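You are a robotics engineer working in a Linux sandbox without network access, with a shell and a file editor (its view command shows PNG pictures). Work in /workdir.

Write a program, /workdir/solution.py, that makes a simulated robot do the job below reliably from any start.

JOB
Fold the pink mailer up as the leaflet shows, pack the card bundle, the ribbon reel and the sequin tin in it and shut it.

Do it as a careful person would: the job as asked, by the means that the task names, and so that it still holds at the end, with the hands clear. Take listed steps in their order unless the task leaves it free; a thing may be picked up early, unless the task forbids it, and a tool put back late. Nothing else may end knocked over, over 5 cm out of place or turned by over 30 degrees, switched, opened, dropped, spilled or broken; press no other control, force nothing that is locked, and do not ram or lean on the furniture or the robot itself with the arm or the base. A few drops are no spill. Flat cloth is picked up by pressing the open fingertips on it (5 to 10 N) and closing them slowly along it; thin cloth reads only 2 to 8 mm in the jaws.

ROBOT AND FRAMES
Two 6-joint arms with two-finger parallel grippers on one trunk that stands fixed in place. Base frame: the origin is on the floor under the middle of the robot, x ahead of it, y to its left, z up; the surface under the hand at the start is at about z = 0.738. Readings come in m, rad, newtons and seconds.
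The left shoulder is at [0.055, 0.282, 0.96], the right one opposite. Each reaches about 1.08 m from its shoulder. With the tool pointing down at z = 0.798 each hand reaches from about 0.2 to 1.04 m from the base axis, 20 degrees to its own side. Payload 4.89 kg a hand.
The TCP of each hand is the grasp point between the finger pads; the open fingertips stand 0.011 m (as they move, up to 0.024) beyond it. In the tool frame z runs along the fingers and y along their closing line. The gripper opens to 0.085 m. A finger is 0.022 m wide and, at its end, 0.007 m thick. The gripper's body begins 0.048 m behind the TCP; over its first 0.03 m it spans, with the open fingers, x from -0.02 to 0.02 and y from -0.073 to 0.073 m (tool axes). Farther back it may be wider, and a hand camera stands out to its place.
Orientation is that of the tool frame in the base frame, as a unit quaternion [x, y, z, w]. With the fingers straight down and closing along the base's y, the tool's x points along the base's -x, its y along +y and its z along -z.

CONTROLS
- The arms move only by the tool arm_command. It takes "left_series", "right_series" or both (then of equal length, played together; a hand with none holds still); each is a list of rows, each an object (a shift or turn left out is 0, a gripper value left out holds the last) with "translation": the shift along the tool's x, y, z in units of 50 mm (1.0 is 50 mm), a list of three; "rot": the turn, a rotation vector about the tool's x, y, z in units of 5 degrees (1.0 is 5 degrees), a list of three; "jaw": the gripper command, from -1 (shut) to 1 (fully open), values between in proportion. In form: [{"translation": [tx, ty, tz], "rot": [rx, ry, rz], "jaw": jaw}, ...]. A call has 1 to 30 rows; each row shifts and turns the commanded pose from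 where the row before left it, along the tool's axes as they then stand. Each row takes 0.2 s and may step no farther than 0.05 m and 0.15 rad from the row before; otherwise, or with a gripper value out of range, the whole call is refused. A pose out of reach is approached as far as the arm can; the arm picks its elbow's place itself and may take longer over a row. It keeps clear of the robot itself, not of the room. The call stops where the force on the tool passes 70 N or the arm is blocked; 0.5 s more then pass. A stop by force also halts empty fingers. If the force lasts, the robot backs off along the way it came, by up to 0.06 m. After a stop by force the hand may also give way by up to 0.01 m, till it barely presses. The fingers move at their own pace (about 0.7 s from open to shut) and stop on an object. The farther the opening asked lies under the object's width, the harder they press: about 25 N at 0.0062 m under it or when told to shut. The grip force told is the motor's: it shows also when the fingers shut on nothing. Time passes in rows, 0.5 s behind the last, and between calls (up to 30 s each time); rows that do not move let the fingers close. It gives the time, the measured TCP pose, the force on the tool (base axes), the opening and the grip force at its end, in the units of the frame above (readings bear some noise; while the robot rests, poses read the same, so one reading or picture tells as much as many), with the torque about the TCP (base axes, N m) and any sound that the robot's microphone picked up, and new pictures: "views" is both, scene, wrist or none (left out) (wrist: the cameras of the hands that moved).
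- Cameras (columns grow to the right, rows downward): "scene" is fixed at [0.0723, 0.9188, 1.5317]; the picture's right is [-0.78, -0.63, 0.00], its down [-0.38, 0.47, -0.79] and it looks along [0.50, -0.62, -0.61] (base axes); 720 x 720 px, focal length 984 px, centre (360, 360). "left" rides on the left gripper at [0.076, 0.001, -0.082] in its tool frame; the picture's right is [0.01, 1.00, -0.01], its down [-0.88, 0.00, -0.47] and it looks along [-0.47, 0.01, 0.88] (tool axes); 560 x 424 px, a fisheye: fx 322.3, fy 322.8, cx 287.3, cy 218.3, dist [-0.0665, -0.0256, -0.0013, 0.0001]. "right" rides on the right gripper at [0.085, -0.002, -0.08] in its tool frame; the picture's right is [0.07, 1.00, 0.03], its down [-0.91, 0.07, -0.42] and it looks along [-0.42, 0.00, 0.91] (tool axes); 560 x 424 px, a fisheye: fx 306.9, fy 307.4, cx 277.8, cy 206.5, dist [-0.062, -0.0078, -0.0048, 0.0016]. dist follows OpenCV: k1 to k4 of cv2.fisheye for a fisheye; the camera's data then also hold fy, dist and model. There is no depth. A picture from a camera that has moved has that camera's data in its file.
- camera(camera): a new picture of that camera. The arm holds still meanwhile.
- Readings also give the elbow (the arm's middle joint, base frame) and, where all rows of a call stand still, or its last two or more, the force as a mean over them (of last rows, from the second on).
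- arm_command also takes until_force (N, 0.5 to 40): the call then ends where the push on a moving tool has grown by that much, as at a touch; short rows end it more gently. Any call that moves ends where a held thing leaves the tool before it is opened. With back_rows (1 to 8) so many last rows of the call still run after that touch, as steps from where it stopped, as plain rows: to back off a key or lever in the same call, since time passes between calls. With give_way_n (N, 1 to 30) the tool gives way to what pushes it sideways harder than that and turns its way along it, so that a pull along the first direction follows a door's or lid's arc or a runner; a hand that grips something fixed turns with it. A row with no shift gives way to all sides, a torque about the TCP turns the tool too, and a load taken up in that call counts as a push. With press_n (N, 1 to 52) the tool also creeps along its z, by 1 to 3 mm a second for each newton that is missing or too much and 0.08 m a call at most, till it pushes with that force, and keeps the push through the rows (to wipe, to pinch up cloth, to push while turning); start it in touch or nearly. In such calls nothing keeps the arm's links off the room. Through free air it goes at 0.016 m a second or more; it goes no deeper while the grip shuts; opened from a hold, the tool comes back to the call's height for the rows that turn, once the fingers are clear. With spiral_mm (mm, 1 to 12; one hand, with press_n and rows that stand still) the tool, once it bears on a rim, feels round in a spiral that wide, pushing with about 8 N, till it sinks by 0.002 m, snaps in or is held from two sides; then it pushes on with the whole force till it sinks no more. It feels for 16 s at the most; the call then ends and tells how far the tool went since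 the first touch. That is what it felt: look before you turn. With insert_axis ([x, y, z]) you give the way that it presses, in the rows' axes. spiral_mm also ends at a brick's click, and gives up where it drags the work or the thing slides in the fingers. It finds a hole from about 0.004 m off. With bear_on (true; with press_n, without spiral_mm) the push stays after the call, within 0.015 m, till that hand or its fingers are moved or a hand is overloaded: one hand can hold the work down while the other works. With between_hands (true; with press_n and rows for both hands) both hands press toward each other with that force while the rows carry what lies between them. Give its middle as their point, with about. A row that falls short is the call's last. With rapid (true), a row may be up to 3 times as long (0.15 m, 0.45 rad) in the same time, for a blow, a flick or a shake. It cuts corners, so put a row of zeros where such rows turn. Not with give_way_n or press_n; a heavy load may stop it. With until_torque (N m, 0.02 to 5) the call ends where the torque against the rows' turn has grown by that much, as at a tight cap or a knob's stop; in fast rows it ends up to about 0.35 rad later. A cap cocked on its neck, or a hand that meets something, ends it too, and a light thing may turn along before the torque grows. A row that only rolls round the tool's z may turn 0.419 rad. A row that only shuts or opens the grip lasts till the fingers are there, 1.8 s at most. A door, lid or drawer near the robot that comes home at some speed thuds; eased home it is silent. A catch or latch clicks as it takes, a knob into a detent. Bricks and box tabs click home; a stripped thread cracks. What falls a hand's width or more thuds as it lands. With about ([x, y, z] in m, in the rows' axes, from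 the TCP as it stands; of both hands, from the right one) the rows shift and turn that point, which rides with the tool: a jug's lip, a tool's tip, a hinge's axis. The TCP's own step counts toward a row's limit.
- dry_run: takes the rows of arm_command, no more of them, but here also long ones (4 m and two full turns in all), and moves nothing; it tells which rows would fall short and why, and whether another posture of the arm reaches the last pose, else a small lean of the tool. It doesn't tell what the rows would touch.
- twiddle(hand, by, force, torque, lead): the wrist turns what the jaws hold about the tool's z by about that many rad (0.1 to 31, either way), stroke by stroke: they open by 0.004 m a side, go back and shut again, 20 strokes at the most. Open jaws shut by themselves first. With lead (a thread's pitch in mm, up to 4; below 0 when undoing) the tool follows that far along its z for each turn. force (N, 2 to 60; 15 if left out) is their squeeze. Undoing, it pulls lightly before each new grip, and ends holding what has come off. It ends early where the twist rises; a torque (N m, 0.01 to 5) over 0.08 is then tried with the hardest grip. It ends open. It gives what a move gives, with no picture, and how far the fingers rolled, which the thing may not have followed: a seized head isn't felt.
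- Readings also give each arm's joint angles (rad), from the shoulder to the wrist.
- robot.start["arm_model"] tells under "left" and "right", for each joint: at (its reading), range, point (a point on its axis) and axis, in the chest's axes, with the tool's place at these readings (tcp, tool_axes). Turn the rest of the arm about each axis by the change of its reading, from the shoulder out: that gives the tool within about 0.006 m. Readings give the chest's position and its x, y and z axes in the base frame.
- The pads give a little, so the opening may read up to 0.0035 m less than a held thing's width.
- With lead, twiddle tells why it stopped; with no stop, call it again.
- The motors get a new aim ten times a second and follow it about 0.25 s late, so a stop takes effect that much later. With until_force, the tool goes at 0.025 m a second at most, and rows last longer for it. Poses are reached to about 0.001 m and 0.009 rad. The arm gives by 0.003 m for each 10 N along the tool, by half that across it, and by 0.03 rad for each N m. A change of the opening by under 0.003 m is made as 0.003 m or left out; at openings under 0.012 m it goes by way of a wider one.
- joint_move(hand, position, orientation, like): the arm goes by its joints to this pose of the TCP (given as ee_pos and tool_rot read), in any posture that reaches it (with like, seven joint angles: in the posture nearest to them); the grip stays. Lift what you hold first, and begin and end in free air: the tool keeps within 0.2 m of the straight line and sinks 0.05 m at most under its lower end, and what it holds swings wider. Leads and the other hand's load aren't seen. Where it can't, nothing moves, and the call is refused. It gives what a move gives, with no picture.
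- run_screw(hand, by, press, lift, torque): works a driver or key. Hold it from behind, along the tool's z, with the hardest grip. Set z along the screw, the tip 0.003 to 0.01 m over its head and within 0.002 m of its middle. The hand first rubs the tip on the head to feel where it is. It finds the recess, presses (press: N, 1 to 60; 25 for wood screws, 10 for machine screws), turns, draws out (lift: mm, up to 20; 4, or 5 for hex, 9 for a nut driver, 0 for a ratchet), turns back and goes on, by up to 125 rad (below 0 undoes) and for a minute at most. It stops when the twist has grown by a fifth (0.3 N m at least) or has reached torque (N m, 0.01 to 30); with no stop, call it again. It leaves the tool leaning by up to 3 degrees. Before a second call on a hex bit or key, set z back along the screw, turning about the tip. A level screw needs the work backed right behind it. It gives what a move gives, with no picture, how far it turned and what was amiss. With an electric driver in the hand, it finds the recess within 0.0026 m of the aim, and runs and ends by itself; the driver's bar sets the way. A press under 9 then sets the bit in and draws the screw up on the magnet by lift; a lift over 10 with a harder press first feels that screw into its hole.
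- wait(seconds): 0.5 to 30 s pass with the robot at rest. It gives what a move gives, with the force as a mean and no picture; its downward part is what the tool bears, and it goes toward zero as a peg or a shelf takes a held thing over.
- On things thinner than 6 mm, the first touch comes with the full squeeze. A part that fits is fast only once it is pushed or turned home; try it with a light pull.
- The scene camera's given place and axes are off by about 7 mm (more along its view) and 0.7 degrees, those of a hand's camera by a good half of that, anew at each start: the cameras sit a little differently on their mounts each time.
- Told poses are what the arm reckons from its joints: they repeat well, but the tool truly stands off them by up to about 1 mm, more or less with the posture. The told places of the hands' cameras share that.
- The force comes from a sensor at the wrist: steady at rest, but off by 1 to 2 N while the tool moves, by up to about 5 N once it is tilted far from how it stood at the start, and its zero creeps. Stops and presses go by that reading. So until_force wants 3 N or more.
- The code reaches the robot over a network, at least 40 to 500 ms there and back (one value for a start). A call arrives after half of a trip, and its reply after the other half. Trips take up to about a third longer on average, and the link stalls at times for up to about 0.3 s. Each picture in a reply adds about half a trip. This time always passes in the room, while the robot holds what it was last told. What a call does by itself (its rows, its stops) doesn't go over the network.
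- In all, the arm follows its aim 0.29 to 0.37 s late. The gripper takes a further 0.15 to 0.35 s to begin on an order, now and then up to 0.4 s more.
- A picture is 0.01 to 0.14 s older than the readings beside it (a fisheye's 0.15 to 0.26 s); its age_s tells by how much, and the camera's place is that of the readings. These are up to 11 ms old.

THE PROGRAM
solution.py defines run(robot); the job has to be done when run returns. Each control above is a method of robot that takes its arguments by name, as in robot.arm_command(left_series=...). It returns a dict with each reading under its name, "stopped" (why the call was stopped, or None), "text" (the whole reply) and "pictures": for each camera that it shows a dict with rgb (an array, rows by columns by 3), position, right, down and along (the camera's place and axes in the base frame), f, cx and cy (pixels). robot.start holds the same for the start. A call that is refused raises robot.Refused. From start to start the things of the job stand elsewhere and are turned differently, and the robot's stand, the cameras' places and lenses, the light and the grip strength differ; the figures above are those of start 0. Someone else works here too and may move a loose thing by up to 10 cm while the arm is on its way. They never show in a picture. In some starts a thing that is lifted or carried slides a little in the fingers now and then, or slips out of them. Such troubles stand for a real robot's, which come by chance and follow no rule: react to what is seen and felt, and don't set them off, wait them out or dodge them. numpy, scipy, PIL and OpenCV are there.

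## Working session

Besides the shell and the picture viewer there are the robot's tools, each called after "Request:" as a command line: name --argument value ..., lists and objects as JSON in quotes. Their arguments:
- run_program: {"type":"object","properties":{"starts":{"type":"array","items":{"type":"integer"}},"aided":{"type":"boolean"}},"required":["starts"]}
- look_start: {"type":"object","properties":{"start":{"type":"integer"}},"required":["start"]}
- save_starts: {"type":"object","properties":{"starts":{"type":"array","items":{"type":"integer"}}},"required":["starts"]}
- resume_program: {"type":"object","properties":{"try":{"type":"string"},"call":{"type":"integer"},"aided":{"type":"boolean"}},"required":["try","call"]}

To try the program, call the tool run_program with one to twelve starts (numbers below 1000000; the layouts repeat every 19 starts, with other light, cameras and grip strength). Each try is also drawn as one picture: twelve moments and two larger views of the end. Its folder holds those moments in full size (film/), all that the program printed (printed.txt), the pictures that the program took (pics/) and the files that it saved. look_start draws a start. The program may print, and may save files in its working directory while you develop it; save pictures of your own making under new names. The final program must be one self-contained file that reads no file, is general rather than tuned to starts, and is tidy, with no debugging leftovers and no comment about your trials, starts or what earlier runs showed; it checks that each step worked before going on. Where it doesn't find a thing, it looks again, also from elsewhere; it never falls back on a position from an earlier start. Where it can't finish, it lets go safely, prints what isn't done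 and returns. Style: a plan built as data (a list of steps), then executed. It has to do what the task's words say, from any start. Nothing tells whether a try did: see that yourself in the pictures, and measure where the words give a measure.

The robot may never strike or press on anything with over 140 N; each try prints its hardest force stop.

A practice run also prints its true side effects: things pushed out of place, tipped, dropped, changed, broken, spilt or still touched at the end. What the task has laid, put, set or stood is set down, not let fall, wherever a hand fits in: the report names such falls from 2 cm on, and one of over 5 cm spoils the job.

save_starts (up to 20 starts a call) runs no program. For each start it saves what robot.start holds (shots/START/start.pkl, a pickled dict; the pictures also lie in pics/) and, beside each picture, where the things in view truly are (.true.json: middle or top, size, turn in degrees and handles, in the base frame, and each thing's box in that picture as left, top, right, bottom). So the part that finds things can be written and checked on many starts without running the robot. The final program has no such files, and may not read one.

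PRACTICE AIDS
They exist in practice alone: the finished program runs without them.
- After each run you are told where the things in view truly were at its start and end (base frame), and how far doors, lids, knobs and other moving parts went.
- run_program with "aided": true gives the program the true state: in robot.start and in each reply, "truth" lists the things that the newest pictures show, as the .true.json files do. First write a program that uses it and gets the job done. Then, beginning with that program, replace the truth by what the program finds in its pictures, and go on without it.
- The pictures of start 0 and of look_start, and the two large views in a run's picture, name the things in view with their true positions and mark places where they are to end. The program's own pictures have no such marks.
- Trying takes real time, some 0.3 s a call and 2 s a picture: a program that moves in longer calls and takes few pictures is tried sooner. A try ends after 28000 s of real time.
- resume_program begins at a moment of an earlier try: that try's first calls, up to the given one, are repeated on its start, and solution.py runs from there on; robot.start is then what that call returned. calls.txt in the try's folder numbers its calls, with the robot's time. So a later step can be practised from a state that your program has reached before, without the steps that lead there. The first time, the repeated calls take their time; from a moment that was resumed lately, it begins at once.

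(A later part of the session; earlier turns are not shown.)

View /workdir/pics/sheet0.png

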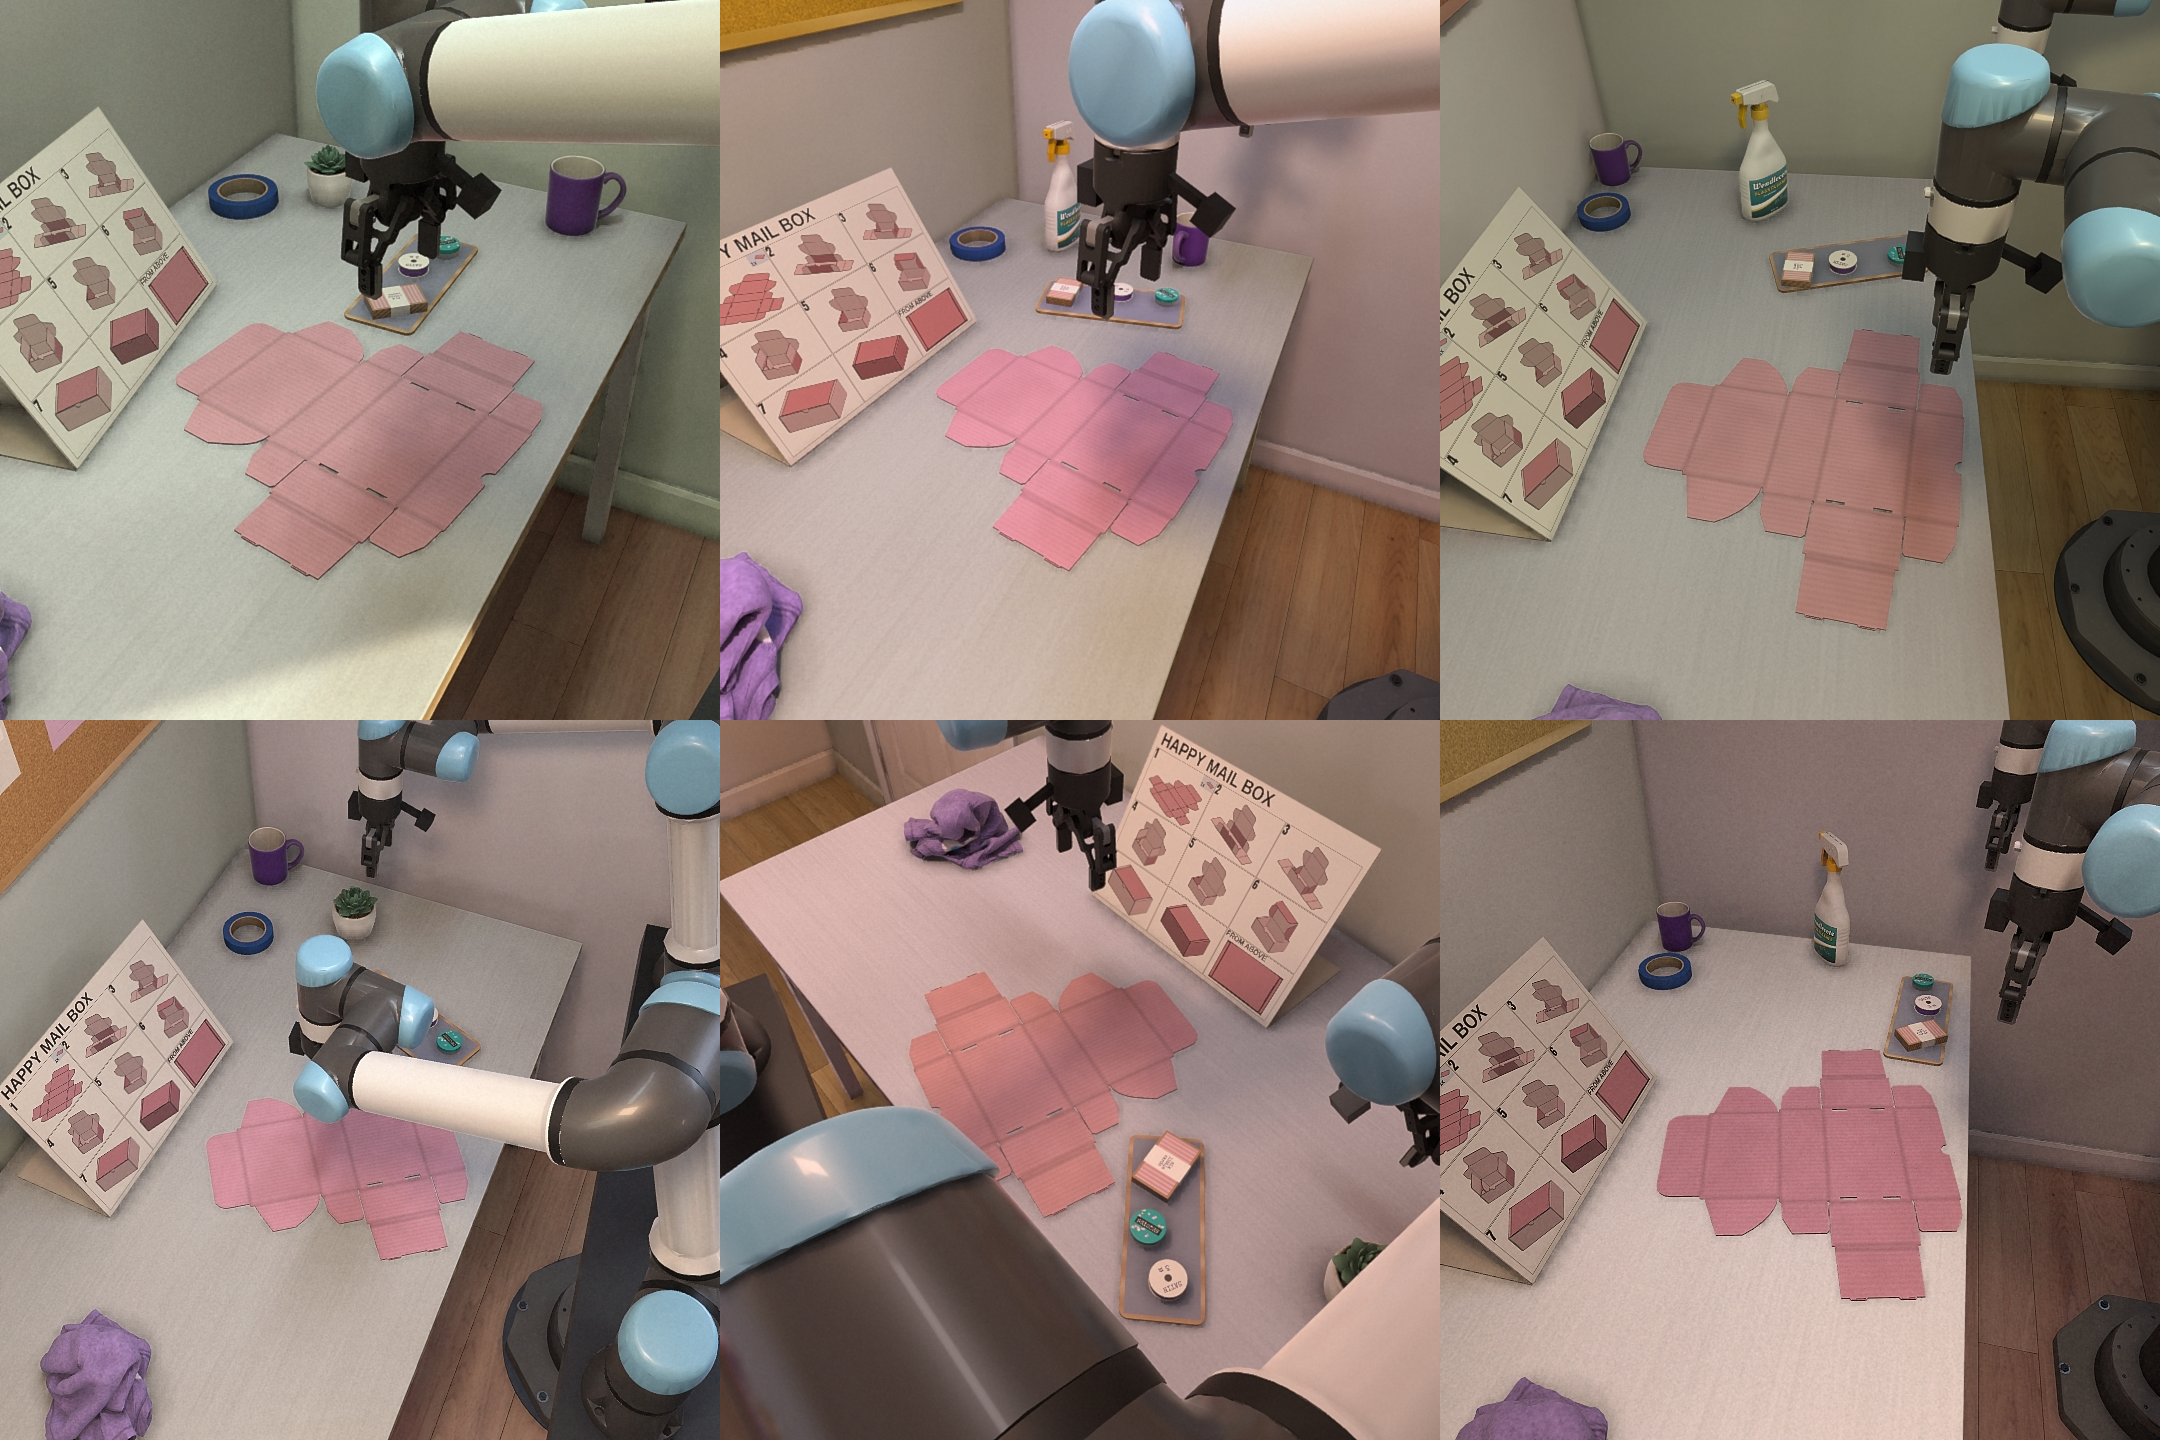

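View /workdir/pics/sheet1.png

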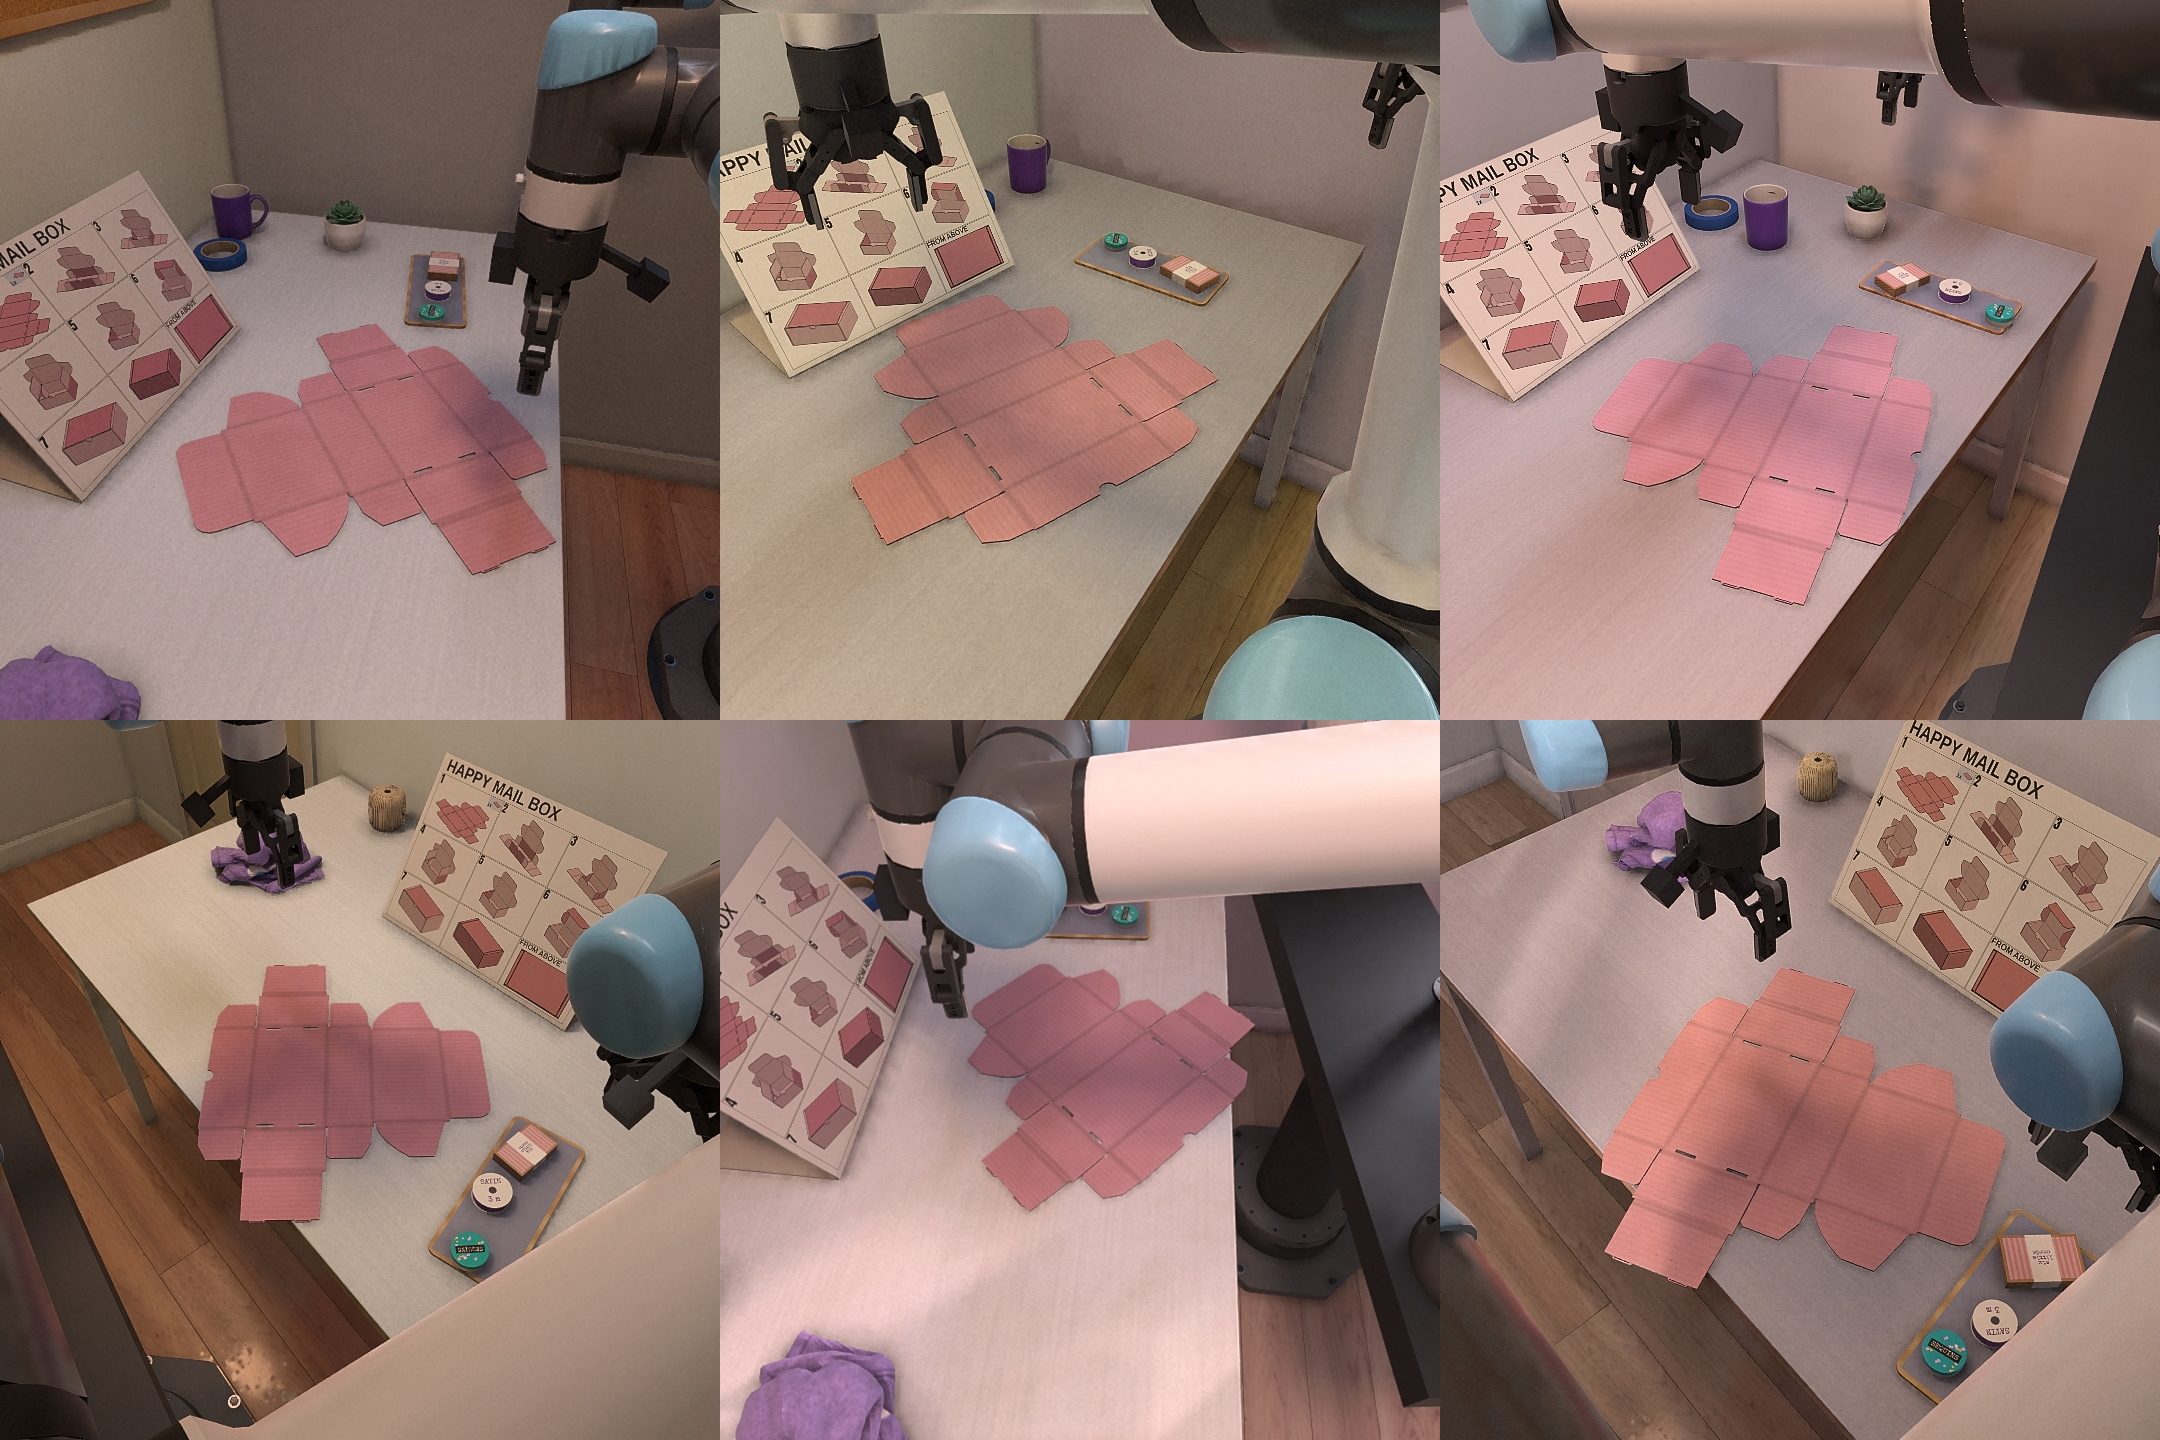

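View /workdir/pics/sheet2.png

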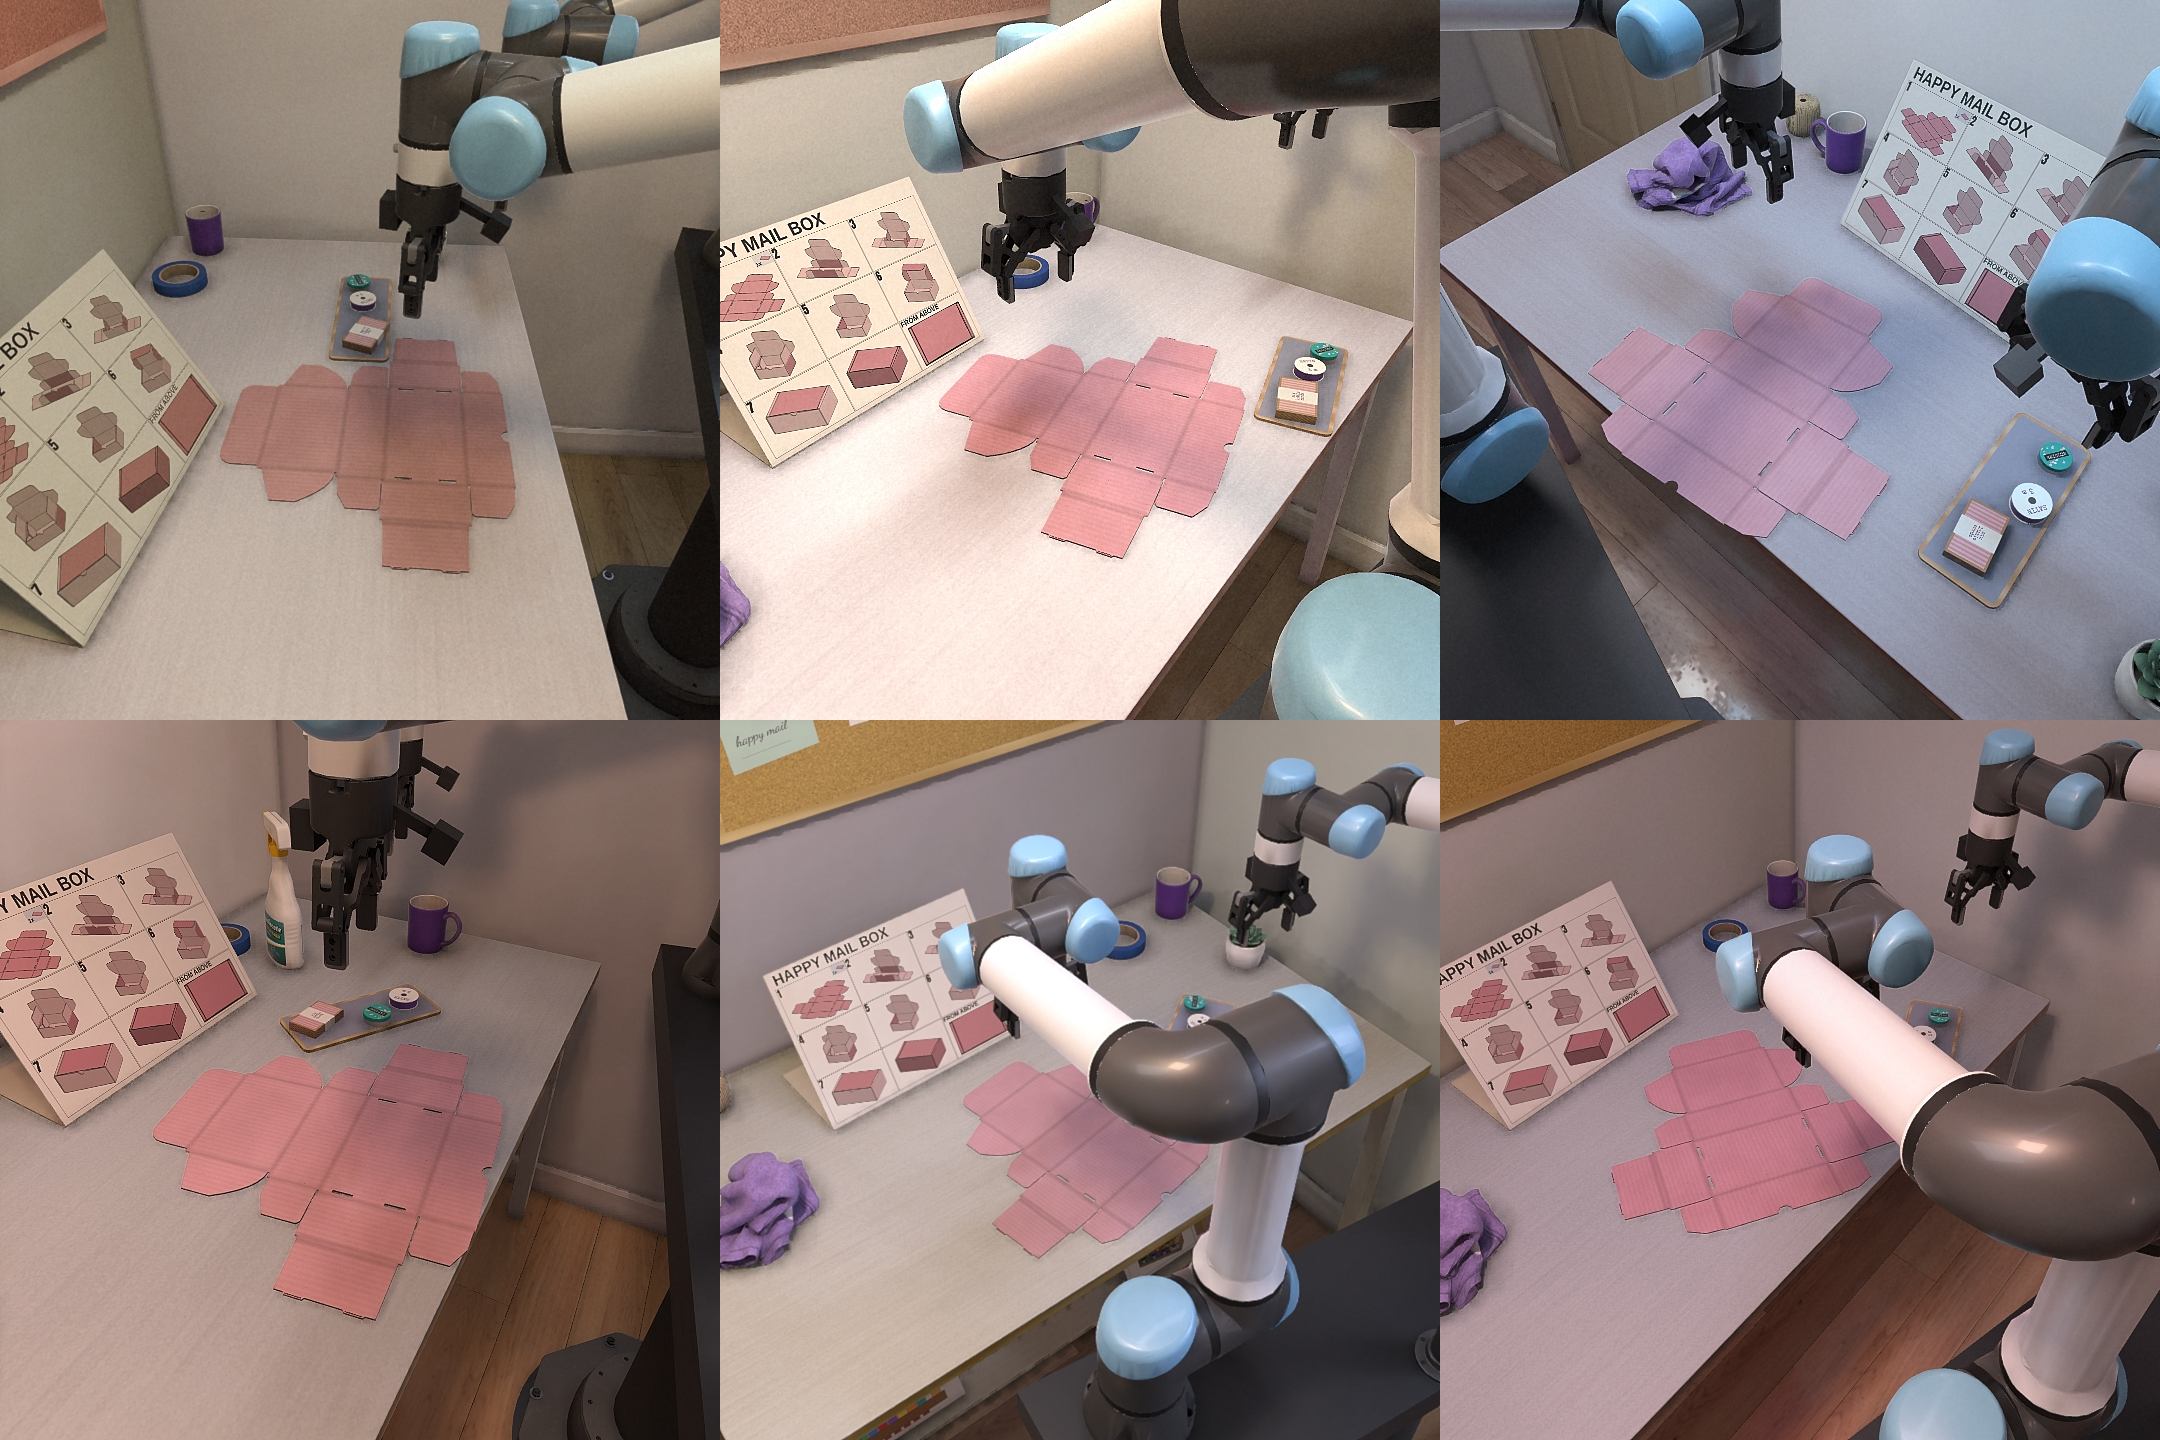

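```bash
mkdir -p /workdir/dev; cd /workdir; cat > dev/base0.py <<'EOF'
import numpy as np, json, pickle
from scipy.spatial.transform import Rotation as Rot, Slerp

def unit(v):
    v=np.asarray(v,float); return v/np.linalg.norm(v)
def frame(z,y):
    z=unit(z); y=np.asarray(y,float); y=unit(y-z*(y@z)); return np.column_stack([np.cross(y,z),y,z])
class Bot:
    def __init__(s,robot):
        s.r=robot; s.last=robot.start; s.cmd={}
        s.sync()
    def sync(s):
        for h in ('left','right'):
            s.cmd[h]=s.pose(h)
    def pose(s,h):
        return np.array(s.last[h+'_ee_pos'],float),Rot.from_quat(s.last[h+'_tool_rot']).as_matrix()
    def rows(s,h,wps,step=0.04,rstep=0.14):
        p,R=s.cmd[h]; out=[]
        for w in wps:
            q,Q=np.array(w[0],float),w[1]; jaw=w[2] if len(w)>2 else None
            rv=Rot.from_matrix(R.T@Q).as_rotvec()
            n=max(1,int(np.ceil(max(np.linalg.norm(q-p)/step,np.linalg.norm(rv)/rstep))))
            d=(q-p)/n
            for i in range(n):
                row={'translation':list(map(float,R.T@d/0.05)),'rot':list(map(float,np.degrees(rv/n)/5))}
                if jaw is not None: row['jaw']=jaw
                out.append(row); p=p+d; R=R@Rot.from_rotvec(rv/n).as_matrix()
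        s.cmd[h]=(p,R)
        return out
    def go(s,h,wps,step=0.04,views=None,**kw):
        rows=s.rows(h,wps,step)
        for i in range(0,len(rows),30):
            k=dict(kw)
            if views and i+30>=len(rows): k['views']=views
            s.last=s.r.arm_command(**{h+'_series':rows[i:i+30]},**k)
            if s.last['stopped']:
                print('STOP',s.last['stopped']); s.cmd[h]=s.pose(h); break
        return s.last
EOF
cat dev/base0.py > solution.py; cat >> solution.py <<'EOF'
def run(robot):
    b=Bot(robot)
    # leaflet at (0.872,0.336,0.868), yaw -78
    n=np.array([np.cos(np.radians(12)),np.sin(np.radians(12)),0]); l=np.cross([0,0,1],n)
    c=np.array([0.85,0.331,0.868])
    z=unit(n*np.cos(np.radians(52))-np.array([0,0,1])*np.sin(np.radians(52)))
    R=frame(z,l)
    look=R@np.array([-0.47,0,0.88])
    for off,up,d in [(0,0,0.30),(0.08,0.04,0.2),(-0.08,0.04,0.2),(0.08,-0.03,0.2),(-0.08,-0.03,0.2)]:
        cam=c+l*off+np.array([0,0,up])+n*up*0.5-look*d
        p=cam-R@np.array([0.076,0,-0.082])
        r=b.go('left',[(p,R)],views='wrist')
        print(p,r['text'])
    R=frame([0,0,-1],[0,1,0])
    r=b.go('left',[([0.42,0.2,1.05],R)],views='wrist')
    r=b.go('left',[([0.40,0.36,0.86],R)],views='wrist')
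    r=b.go('left',[([0.55,0.33,0.86],R)],views='wrist')
    r=b.go('left',[([0.43,0.22,0.78],R,-1)],views='both')
    r=b.go('left',[([0.43,0.22,0.74],R,-1)],until_force=4,step=0.004,views='both')
    print(r['text']); print({k:v for k,v in r.items() if k not in('pictures','text')})
    r=b.go('left',[([0.43,0.22,0.9],R,-1)])
    print(r['text'])
EOF
```

```text
(no output)
```

Request:
run_program --starts '[4]' --aided true

```text
start 4: the program ran to its end; ended at 20 s after 11 calls; force stops 0; side effects: none; picture: runs/002_start4/film.png
truly, at the start (base frame, m): pink mailer middle [0.427, 0.22, 0.737], turned -91.0 degrees; card bundle middle [0.549, -0.02, 0.749], turned -155.0 degrees; pink mailer inside top [0.431, 0.22, 0.739], turned -91.0 degrees; ribbon reel middle [0.465, -0.154, 0.75], turned 173.0 degrees; sequin tin middle [0.479, -0.085, 0.75], turned 118.0 degrees; succulent middle [0.661, -0.274, 0.79], turned -88.0 degrees; pink mailer left lid wing middle [0.609, 0.322, 0.737], turned to 0.0 degrees (shut 90.0, open 0.0); pink mailer left back ear middle [0.518, 0.334, 0.737], turned to 0.0 degrees (shut 90.0, open 0.0); pink mailer lid middle [0.608, 0.219, 0.737], turned to -0.0 degrees (shut 90.0, open 0.0); pink mailer back wall middle [0.518, 0.22, 0.737], turned to -0.0 degrees (shut 90.0, open 0.0); pink mailer tuck flap middle [0.695, 0.218, 0.737], turned to -0.0 degrees (shut 90.0, open 0.0); leaflet middle [0.872, 0.336, 0.868], turned -78.0 degrees; gift board middle [0.506, -0.085, 0.738], turned -34.0 degrees; pink mailer left outer wall middle [0.428, 0.343, 0.737], turned to -0.0 degrees (shut 90.0, open 0.0); pink mailer left wall top middle [0.428, 0.378, 0.737], turned to 0.0 degrees (shut 90.0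, open 0.0); pink mailer left inner wall middle [0.428, 0.413, 0.737], turned to 0.0 degrees (shut 90.0, open 0.0)
truly, at the end (base frame, m): pink mailer middle [0.427, 0.22, 0.737], turned -91.0 degrees; card bundle middle [0.549, -0.02, 0.749], turned -155.0 degrees; pink mailer inside top [0.431, 0.22, 0.739], turned -91.0 degrees; ribbon reel middle [0.465, -0.154, 0.75], turned 173.0 degrees; sequin tin middle [0.479, -0.085, 0.75], turned 118.0 degrees; pink mailer back wall middle [0.518, 0.22, 0.737], turned to -0.0 degrees (shut 90.0, open 0.0); pink mailer front wall middle [0.335, 0.221, 0.737], turned to 0.0 degrees (shut 90.0, open 0.0); pink mailer right outer wall middle [0.425, 0.097, 0.737], turned to 0.0 degrees (shut 90.0, open 0.0); pink mailer left outer wall middle [0.428, 0.343, 0.737], turned to 0.0 degrees (shut 90.0, open 0.0); pink mailer right back ear middle [0.516, 0.105, 0.737], turned to 0.0 degrees (shut 90.0, open 0.0); pink mailer left back ear middle [0.518, 0.334, 0.737], turned to 0.0 degrees (shut 90.0, open 0.0); pink mailer right front ear middle [0.335, 0.107, 0.737], turned to 0.0 degrees (shut 90.0, open 0.0); pink mailer left front ear middle [0.337, 0.336, 0.737], turned to 0.0 degrees (shut 90.0, open 0.0); pink mailer right wall top middle [0.425, 0.063, 0.737], turned to -0.0 degrees (shut 90.0, open 0.0); pink mailer left wall top middle [0.428, 0.378, 0.737], turned to -0.0 degrees (shut 90.0, open 0.0); succulent middle [0.661, -0.274, 0.79], turned -88.0 degrees
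truly, parts that move: pink mailer left lid wing turns from 90 (shut) to 0 (open) degrees: 0 at the start, 0 to 0 on the way, 0 at the end; pink mailer left back ear turns from 90 (shut) to 0 (open) degrees: 0 at the start, 0 to 0 on the way, 0 at the end; pink mailer lid turns from 90 (shut) to 0 (open) degrees: -0 at the start, -0 to -0 on the way, 0 at the end; pink mailer back wall turns from 90 (shut) to 0 (open) degrees: -0 at the start, -0 to -0 on the way, -0 at the end; pink mailer tuck flap turns from 90 (shut) to 0 (open) degrees: -0 at the start, -0 to -0 on the way, -0 at the end; pink mailer left outer wall turns from 90 (shut) to 0 (open) degrees: -0 at the start, -0 to -0 on the way, 0 at the end; pink mailer left wall top turns from 90 (shut) to 0 (open) degrees: 0 at the start, 0 to 0 on the way, -0 at the end; pink mailer left inner wall turns from 90 (shut) to 0 (open) degrees: 0 at the start, 0 to 0 on the way, 0 at the end
, 'pivot': [0.427, 0.312, 0.737], 'now': 0.0, 'shut_open': [90.0, 0.0]}, {'name': 'pink mailer right outer wall', 'centre': [0.425, 0.097, 0.737], 'moves': 'turns', 'axis': [-1.0, 0.01, 0.0], 'pivot': [0.426, 0.129, 0.737], 'now': 0.0, 'shut_open': [90.0, 0.0]}, {'name': 'pink mailer left back ear', 'centre': [0.518, 0.334, 0.737], 'handles': [[0.515, 0.355, 0.737]], 'moves': 'turns', 'axis': [1.0, -0.01, 0.0], 'pivot': [0.52, 0.307, 0.737], 'now': 0.0, 'shut_open': [90.0, 0.0]}, {'name': 'pink mailer right back ear', 'centre': [0.516, 0.105, 0.737], 'handles': [[0.512, 0.084, 0.737]], 'moves': 'turns', 'axis': [-1.0, 0.01, 0.0], 'pivot': [0.518, 0.132, 0.737], 'now': 0.0, 'shut_open': [90.0, 0.0]}, {'name': 'pink mailer left front ear', 'centre': [0.337, 0.336, 0.737], 'handles': [[0.341, 0.357, 0.737]], 'moves': 'turns', 'axis':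 [1.0, -0.01, 0.0], 'pivot': [0.335, 0.309, 0.737], 'now': 0.0, 'shut_open': [90.0, 0.0]}, {'name': 'pink mailer right front ear', 'centre': [0.335, 0.107, 0.737], 'handles': [[0.338, 0.086, 0.737]], 'moves': 'turns', 'axis': [-1.0, 0.01, 0.0], 'pivot': [0.334, 0.134, 0.737], 'now': 0.0, 'shut_open': [90.0, 0.0]}, {'name': 'pink mailer left wall top', 'centre': [0.428, 0.378, 0.737], 'moves': 'turns', 'axis': [1.0, -0.01, 0.0], 'pivot': [0.428, 0.375, 0.737], 'now': -0.0, 'shut_open': [90.0, 0.0]}, {'name': 'pink mailer right wall top', 'centre': [0.425, 0.063, 0.737], 'moves': 'turns', 'axis': [-1.0, 0.01, 0.0], 'pivot': [0.425, 0.066, 0.737], 'now': -0.0, 'shut_open': [90.0, 0.0]}, {'name': 'pink mailer lid', 'centre': [0.608, 0.219, 0.737], 'moves': 'turns', 'axis': [-0.01, -1.0, 0.0], 'pivot': [0.55, 0.219, 0.737], 'now': 0.0, 'shut_open': [90.0, 0.0]}]}
time: 20.2
left_ee_pos: [0.4289, 0.2201, 0.8999]
left_tool_rot: [0.002, 1.0, -0.001, 0.001]
left_ft_force: [0.2, -0.1, -0.1]
left_wrist_torque: [0.02, 0.03, -0.02]
left_opening: 0.0
left_finger_force: 20.6
left_joint angles: [0.171, -0.024, 0.0, 2.264, 2.241, 1.569, 0.168]
left_elbow: [0.0489, 0.415, 1.385]
right_ee_pos: [0.6873, -0.1716, 0.9773]
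right_tool_rot: [0.0, 1.0, 0.0, -0.001]
right_ft_force: [0.2, -0.1, -0.2]
right_wrist_torque: [0.01, 0.01, 0.0]
right_opening: 0.0853
right_finger_force: 0.0
right_joint angles: [0.178, 0.461, 0.0, 1.424, 1.885, 1.571, 0.176]
right_elbow: [0.245, -0.3802, 1.3408]
left joints allow a turn about the tool's z of: [3.142, -2.793]
chest position: [0.0001, -0.0, 0.9601]
chest axes: [[1.0, 0.0001, 0.0], [-0.0001, 1.0, 0.0], [0.0, 0.0, 1.0]]
```

```bash
cd /workdir; ls -R runs/002_start4; cat runs/002_start4/calls.txt | cut -c1-300; cut -c1-400 runs/002_start4/printed.txt | tail -60; python3 -c "
from PIL import Image
import glob
fs=sorted(glob.glob('runs/002_start4/pics/*left.png'))
print(fs)
W=Image.new('RGB',(560*4,424*4))
for i,f in enumerate(fs[2:6]): W.paste(Image.open(f).rotate(180).resize((1120,848),Image.LANCZOS),(i%2*1120,i//2*848))
W.save('pics/a.png')
W=Image.new('RGB',(560*4,424*4))
for i,f in enumerate(fs[6:10]): W.paste(Image.open(f).rotate(180).resize((1120,848),Image.LANCZOS),(i%2*1120,i//2*848))
W.save('pics/b.png')
"
```

```text
runs/002_start4:
calls.txt
film
film.png
pics
printed.txt
solution.py

runs/002_start4/film:
00_0s.png
01_0s.png
02_7s.png
03_7s.png
04_13s.png
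05_13s.png
06_17s.png
07_17s.png
08_19s.png
09_19s.png
10_20s.png
11_20s.png

runs/002_start4/pics:
000_left.json
000_left.png
000_right.json
000_right.png
000_scene.json
000_scene.png
001_left.json
001_left.png
002_left.json
002_left.png
003_left.json
003_left.png
004_left.json
004_left.png
006_left.json
006_left.png
007_left.json
007_left.png
008_left.json
008_left.png
010_left.json
010_left.png
011_left.json
011_left.png
011_scene.json
011_scene.png
012_left.json
012_left.png
012_scene.json
012_scene.png
1 1.7 s arm_command
2 3.3 s arm_command
3 4.8 s arm_command
4 6.6 s arm_command
5 8.2 s arm_command
6 10.9 s arm_command
7 13.1 s arm_command
8 14.8 s arm_command
9 16.6 s arm_command
10 18.6 s arm_command
11 20.2 s arm_command
left_ft_force: [0.8, 0.3, 0.9]
left_wrist_torque: [-0.03, 0.2, -0.02]
left_opening: 0.0853
left_finger_force: 0.1
left_joint angles: [0.141, 0.606, 0.0, 1.749, 2.99, 1.787, 0.279]
left_elbow: [0.299, 0.3791, 1.3089]
right_ee_pos: [0.687, -0.1722, 0.9773]
right_tool_rot: [0.0, 1.0, 0.0, -0.001]
right_ft_force: [0.1, 0.1, -0.4]
right_wrist_torque: [-0.03, 0.01, -0.01]
right_opening: 0.0853
right_finger_force: 0.0
right_joint angles: [0.176, 0.461, 0.0, 1.426, 1.885, 1.571, 0.176]
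right_elbow: [0.244, -0.3801, 1.3411]
left joints allow a turn about the tool's z of: [3.316, -2.793]
chest position: [0.0001, -0.0001, 0.9601]
chest axes: [[1.0, -0.0001, 0.0], [0.0001, 1.0, 0.0001], [0.0, -0.0001, 1.0]]
STOP stopped in row 7 (left hand): the force on the tool changed by as much as was asked; the commanded pose now lies on the row's line, as far along as the tool got
time: 18.6
left_ee_pos: [0.4298, 0.2207, 0.7625]
left_tool_rot: [-0.002, 1.0, 0.0, -0.001]
left_ft_force: [0.3, -0.3, 1.2]
left_wrist_torque: [0.03, 0.0, 0.0]
left_opening: 0.0
left_finger_force: 15.6
left_joint angles: [0.169, 0.33, 0.0, 2.389, 2.717, 1.571, 0.173]
left_elbow: [0.1951, 0.39, 1.3621]
right_ee_pos: [0.6874, -0.1717, 0.9773]
right_tool_rot: [0.0, 1.0, 0.0, -0.001]
right_ft_force: [0.1, 0.3, -0.1]
right_wrist_torque: [-0.02, 0.0, 0.01]
right_opening: 0.0853
right_finger_force: 0.2
right_joint angles: [0.178, 0.461, 0.0, 1.426, 1.885, 1.571, 0.176]
right_elbow: [0.245, -0.3802, 1.3408]
left joints allow a turn about the tool's z of: [3.142, -2.793]
chest position: [0.0001, -0.0, 0.9601]
chest axes: [[1.0, 0.0, 0.0], [0.0, 1.0, 0.0], [0.0, 0.0, 1.0]]
stopped in row 7 (left hand): the force on the tool changed by as much as was asked; the commanded pose now lies on the row's line, as far along as the tool got
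{'stopped': "stopped in row 7 (left hand): the force on the tool changed by as much as was asked; the commanded pose now lies on the row's line, as far along as the tool got", 'time': 18.6, 'left_ee_pos': [0.4298, 0.2207, 0.7625], 'left_tool_rot': [-0.002, 1.0, 0.0, -0.001], 'left_ft_force': [0.3, -0.3, 1.2], 'left_wrist_torque': [0.03, 0.0, 0.0], 'left_opening': 0.0, 'left_finger_force': 15.6, 'l
time: 20.2
left_ee_pos: [0.4289, 0.2201, 0.8999]
left_tool_rot: [0.002, 1.0, -0.001, 0.001]
left_ft_force: [0.2, -0.1, -0.1]
left_wrist_torque: [0.02, 0.03, -0.02]
left_opening: 0.0
left_finger_force: 20.6
left_joint angles: [0.171, -0.024, 0.0, 2.264, 2.241, 1.569, 0.168]
left_elbow: [0.0489, 0.415, 1.385]
right_ee_pos: [0.6873, -0.1716, 0.9773]
right_tool_rot: [0.0, 1.0, 0.0, -0.001]
right_ft_force: [0.2, -0.1, -0.2]
right_wrist_torque: [0.01, 0.01, 0.0]
right_opening: 0.0853
right_finger_force: 0.0
right_joint angles: [0.178, 0.461, 0.0, 1.424, 1.885, 1.571, 0.176]
right_elbow: [0.245, -0.3802, 1.3408]
left joints allow a turn about the tool's z of: [3.142, -2.793]
chest position: [0.0001, -0.0, 0.9601]
chest axes: [[1.0, 0.0001, 0.0], [-0.0001, 1.0, 0.0], [0.0, 0.0, 1.0]]
['runs/002_start4/pics/000_left.png', 'runs/002_start4/pics/001_left.png', 'runs/002_start4/pics/002_left.png', 'runs/002_start4/pics/003_left.png', 'runs/002_start4/pics/004_left.png', 'runs/002_start4/pics/006_left.png', 'runs/002_start4/pics/007_left.png', 'runs/002_start4/pics/008_left.png', 'runs/002_start4/pics/010_left.png', 'runs/002_start4/pics/011_left.png', 'runs/002_start4/pics/012_left.png']
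```

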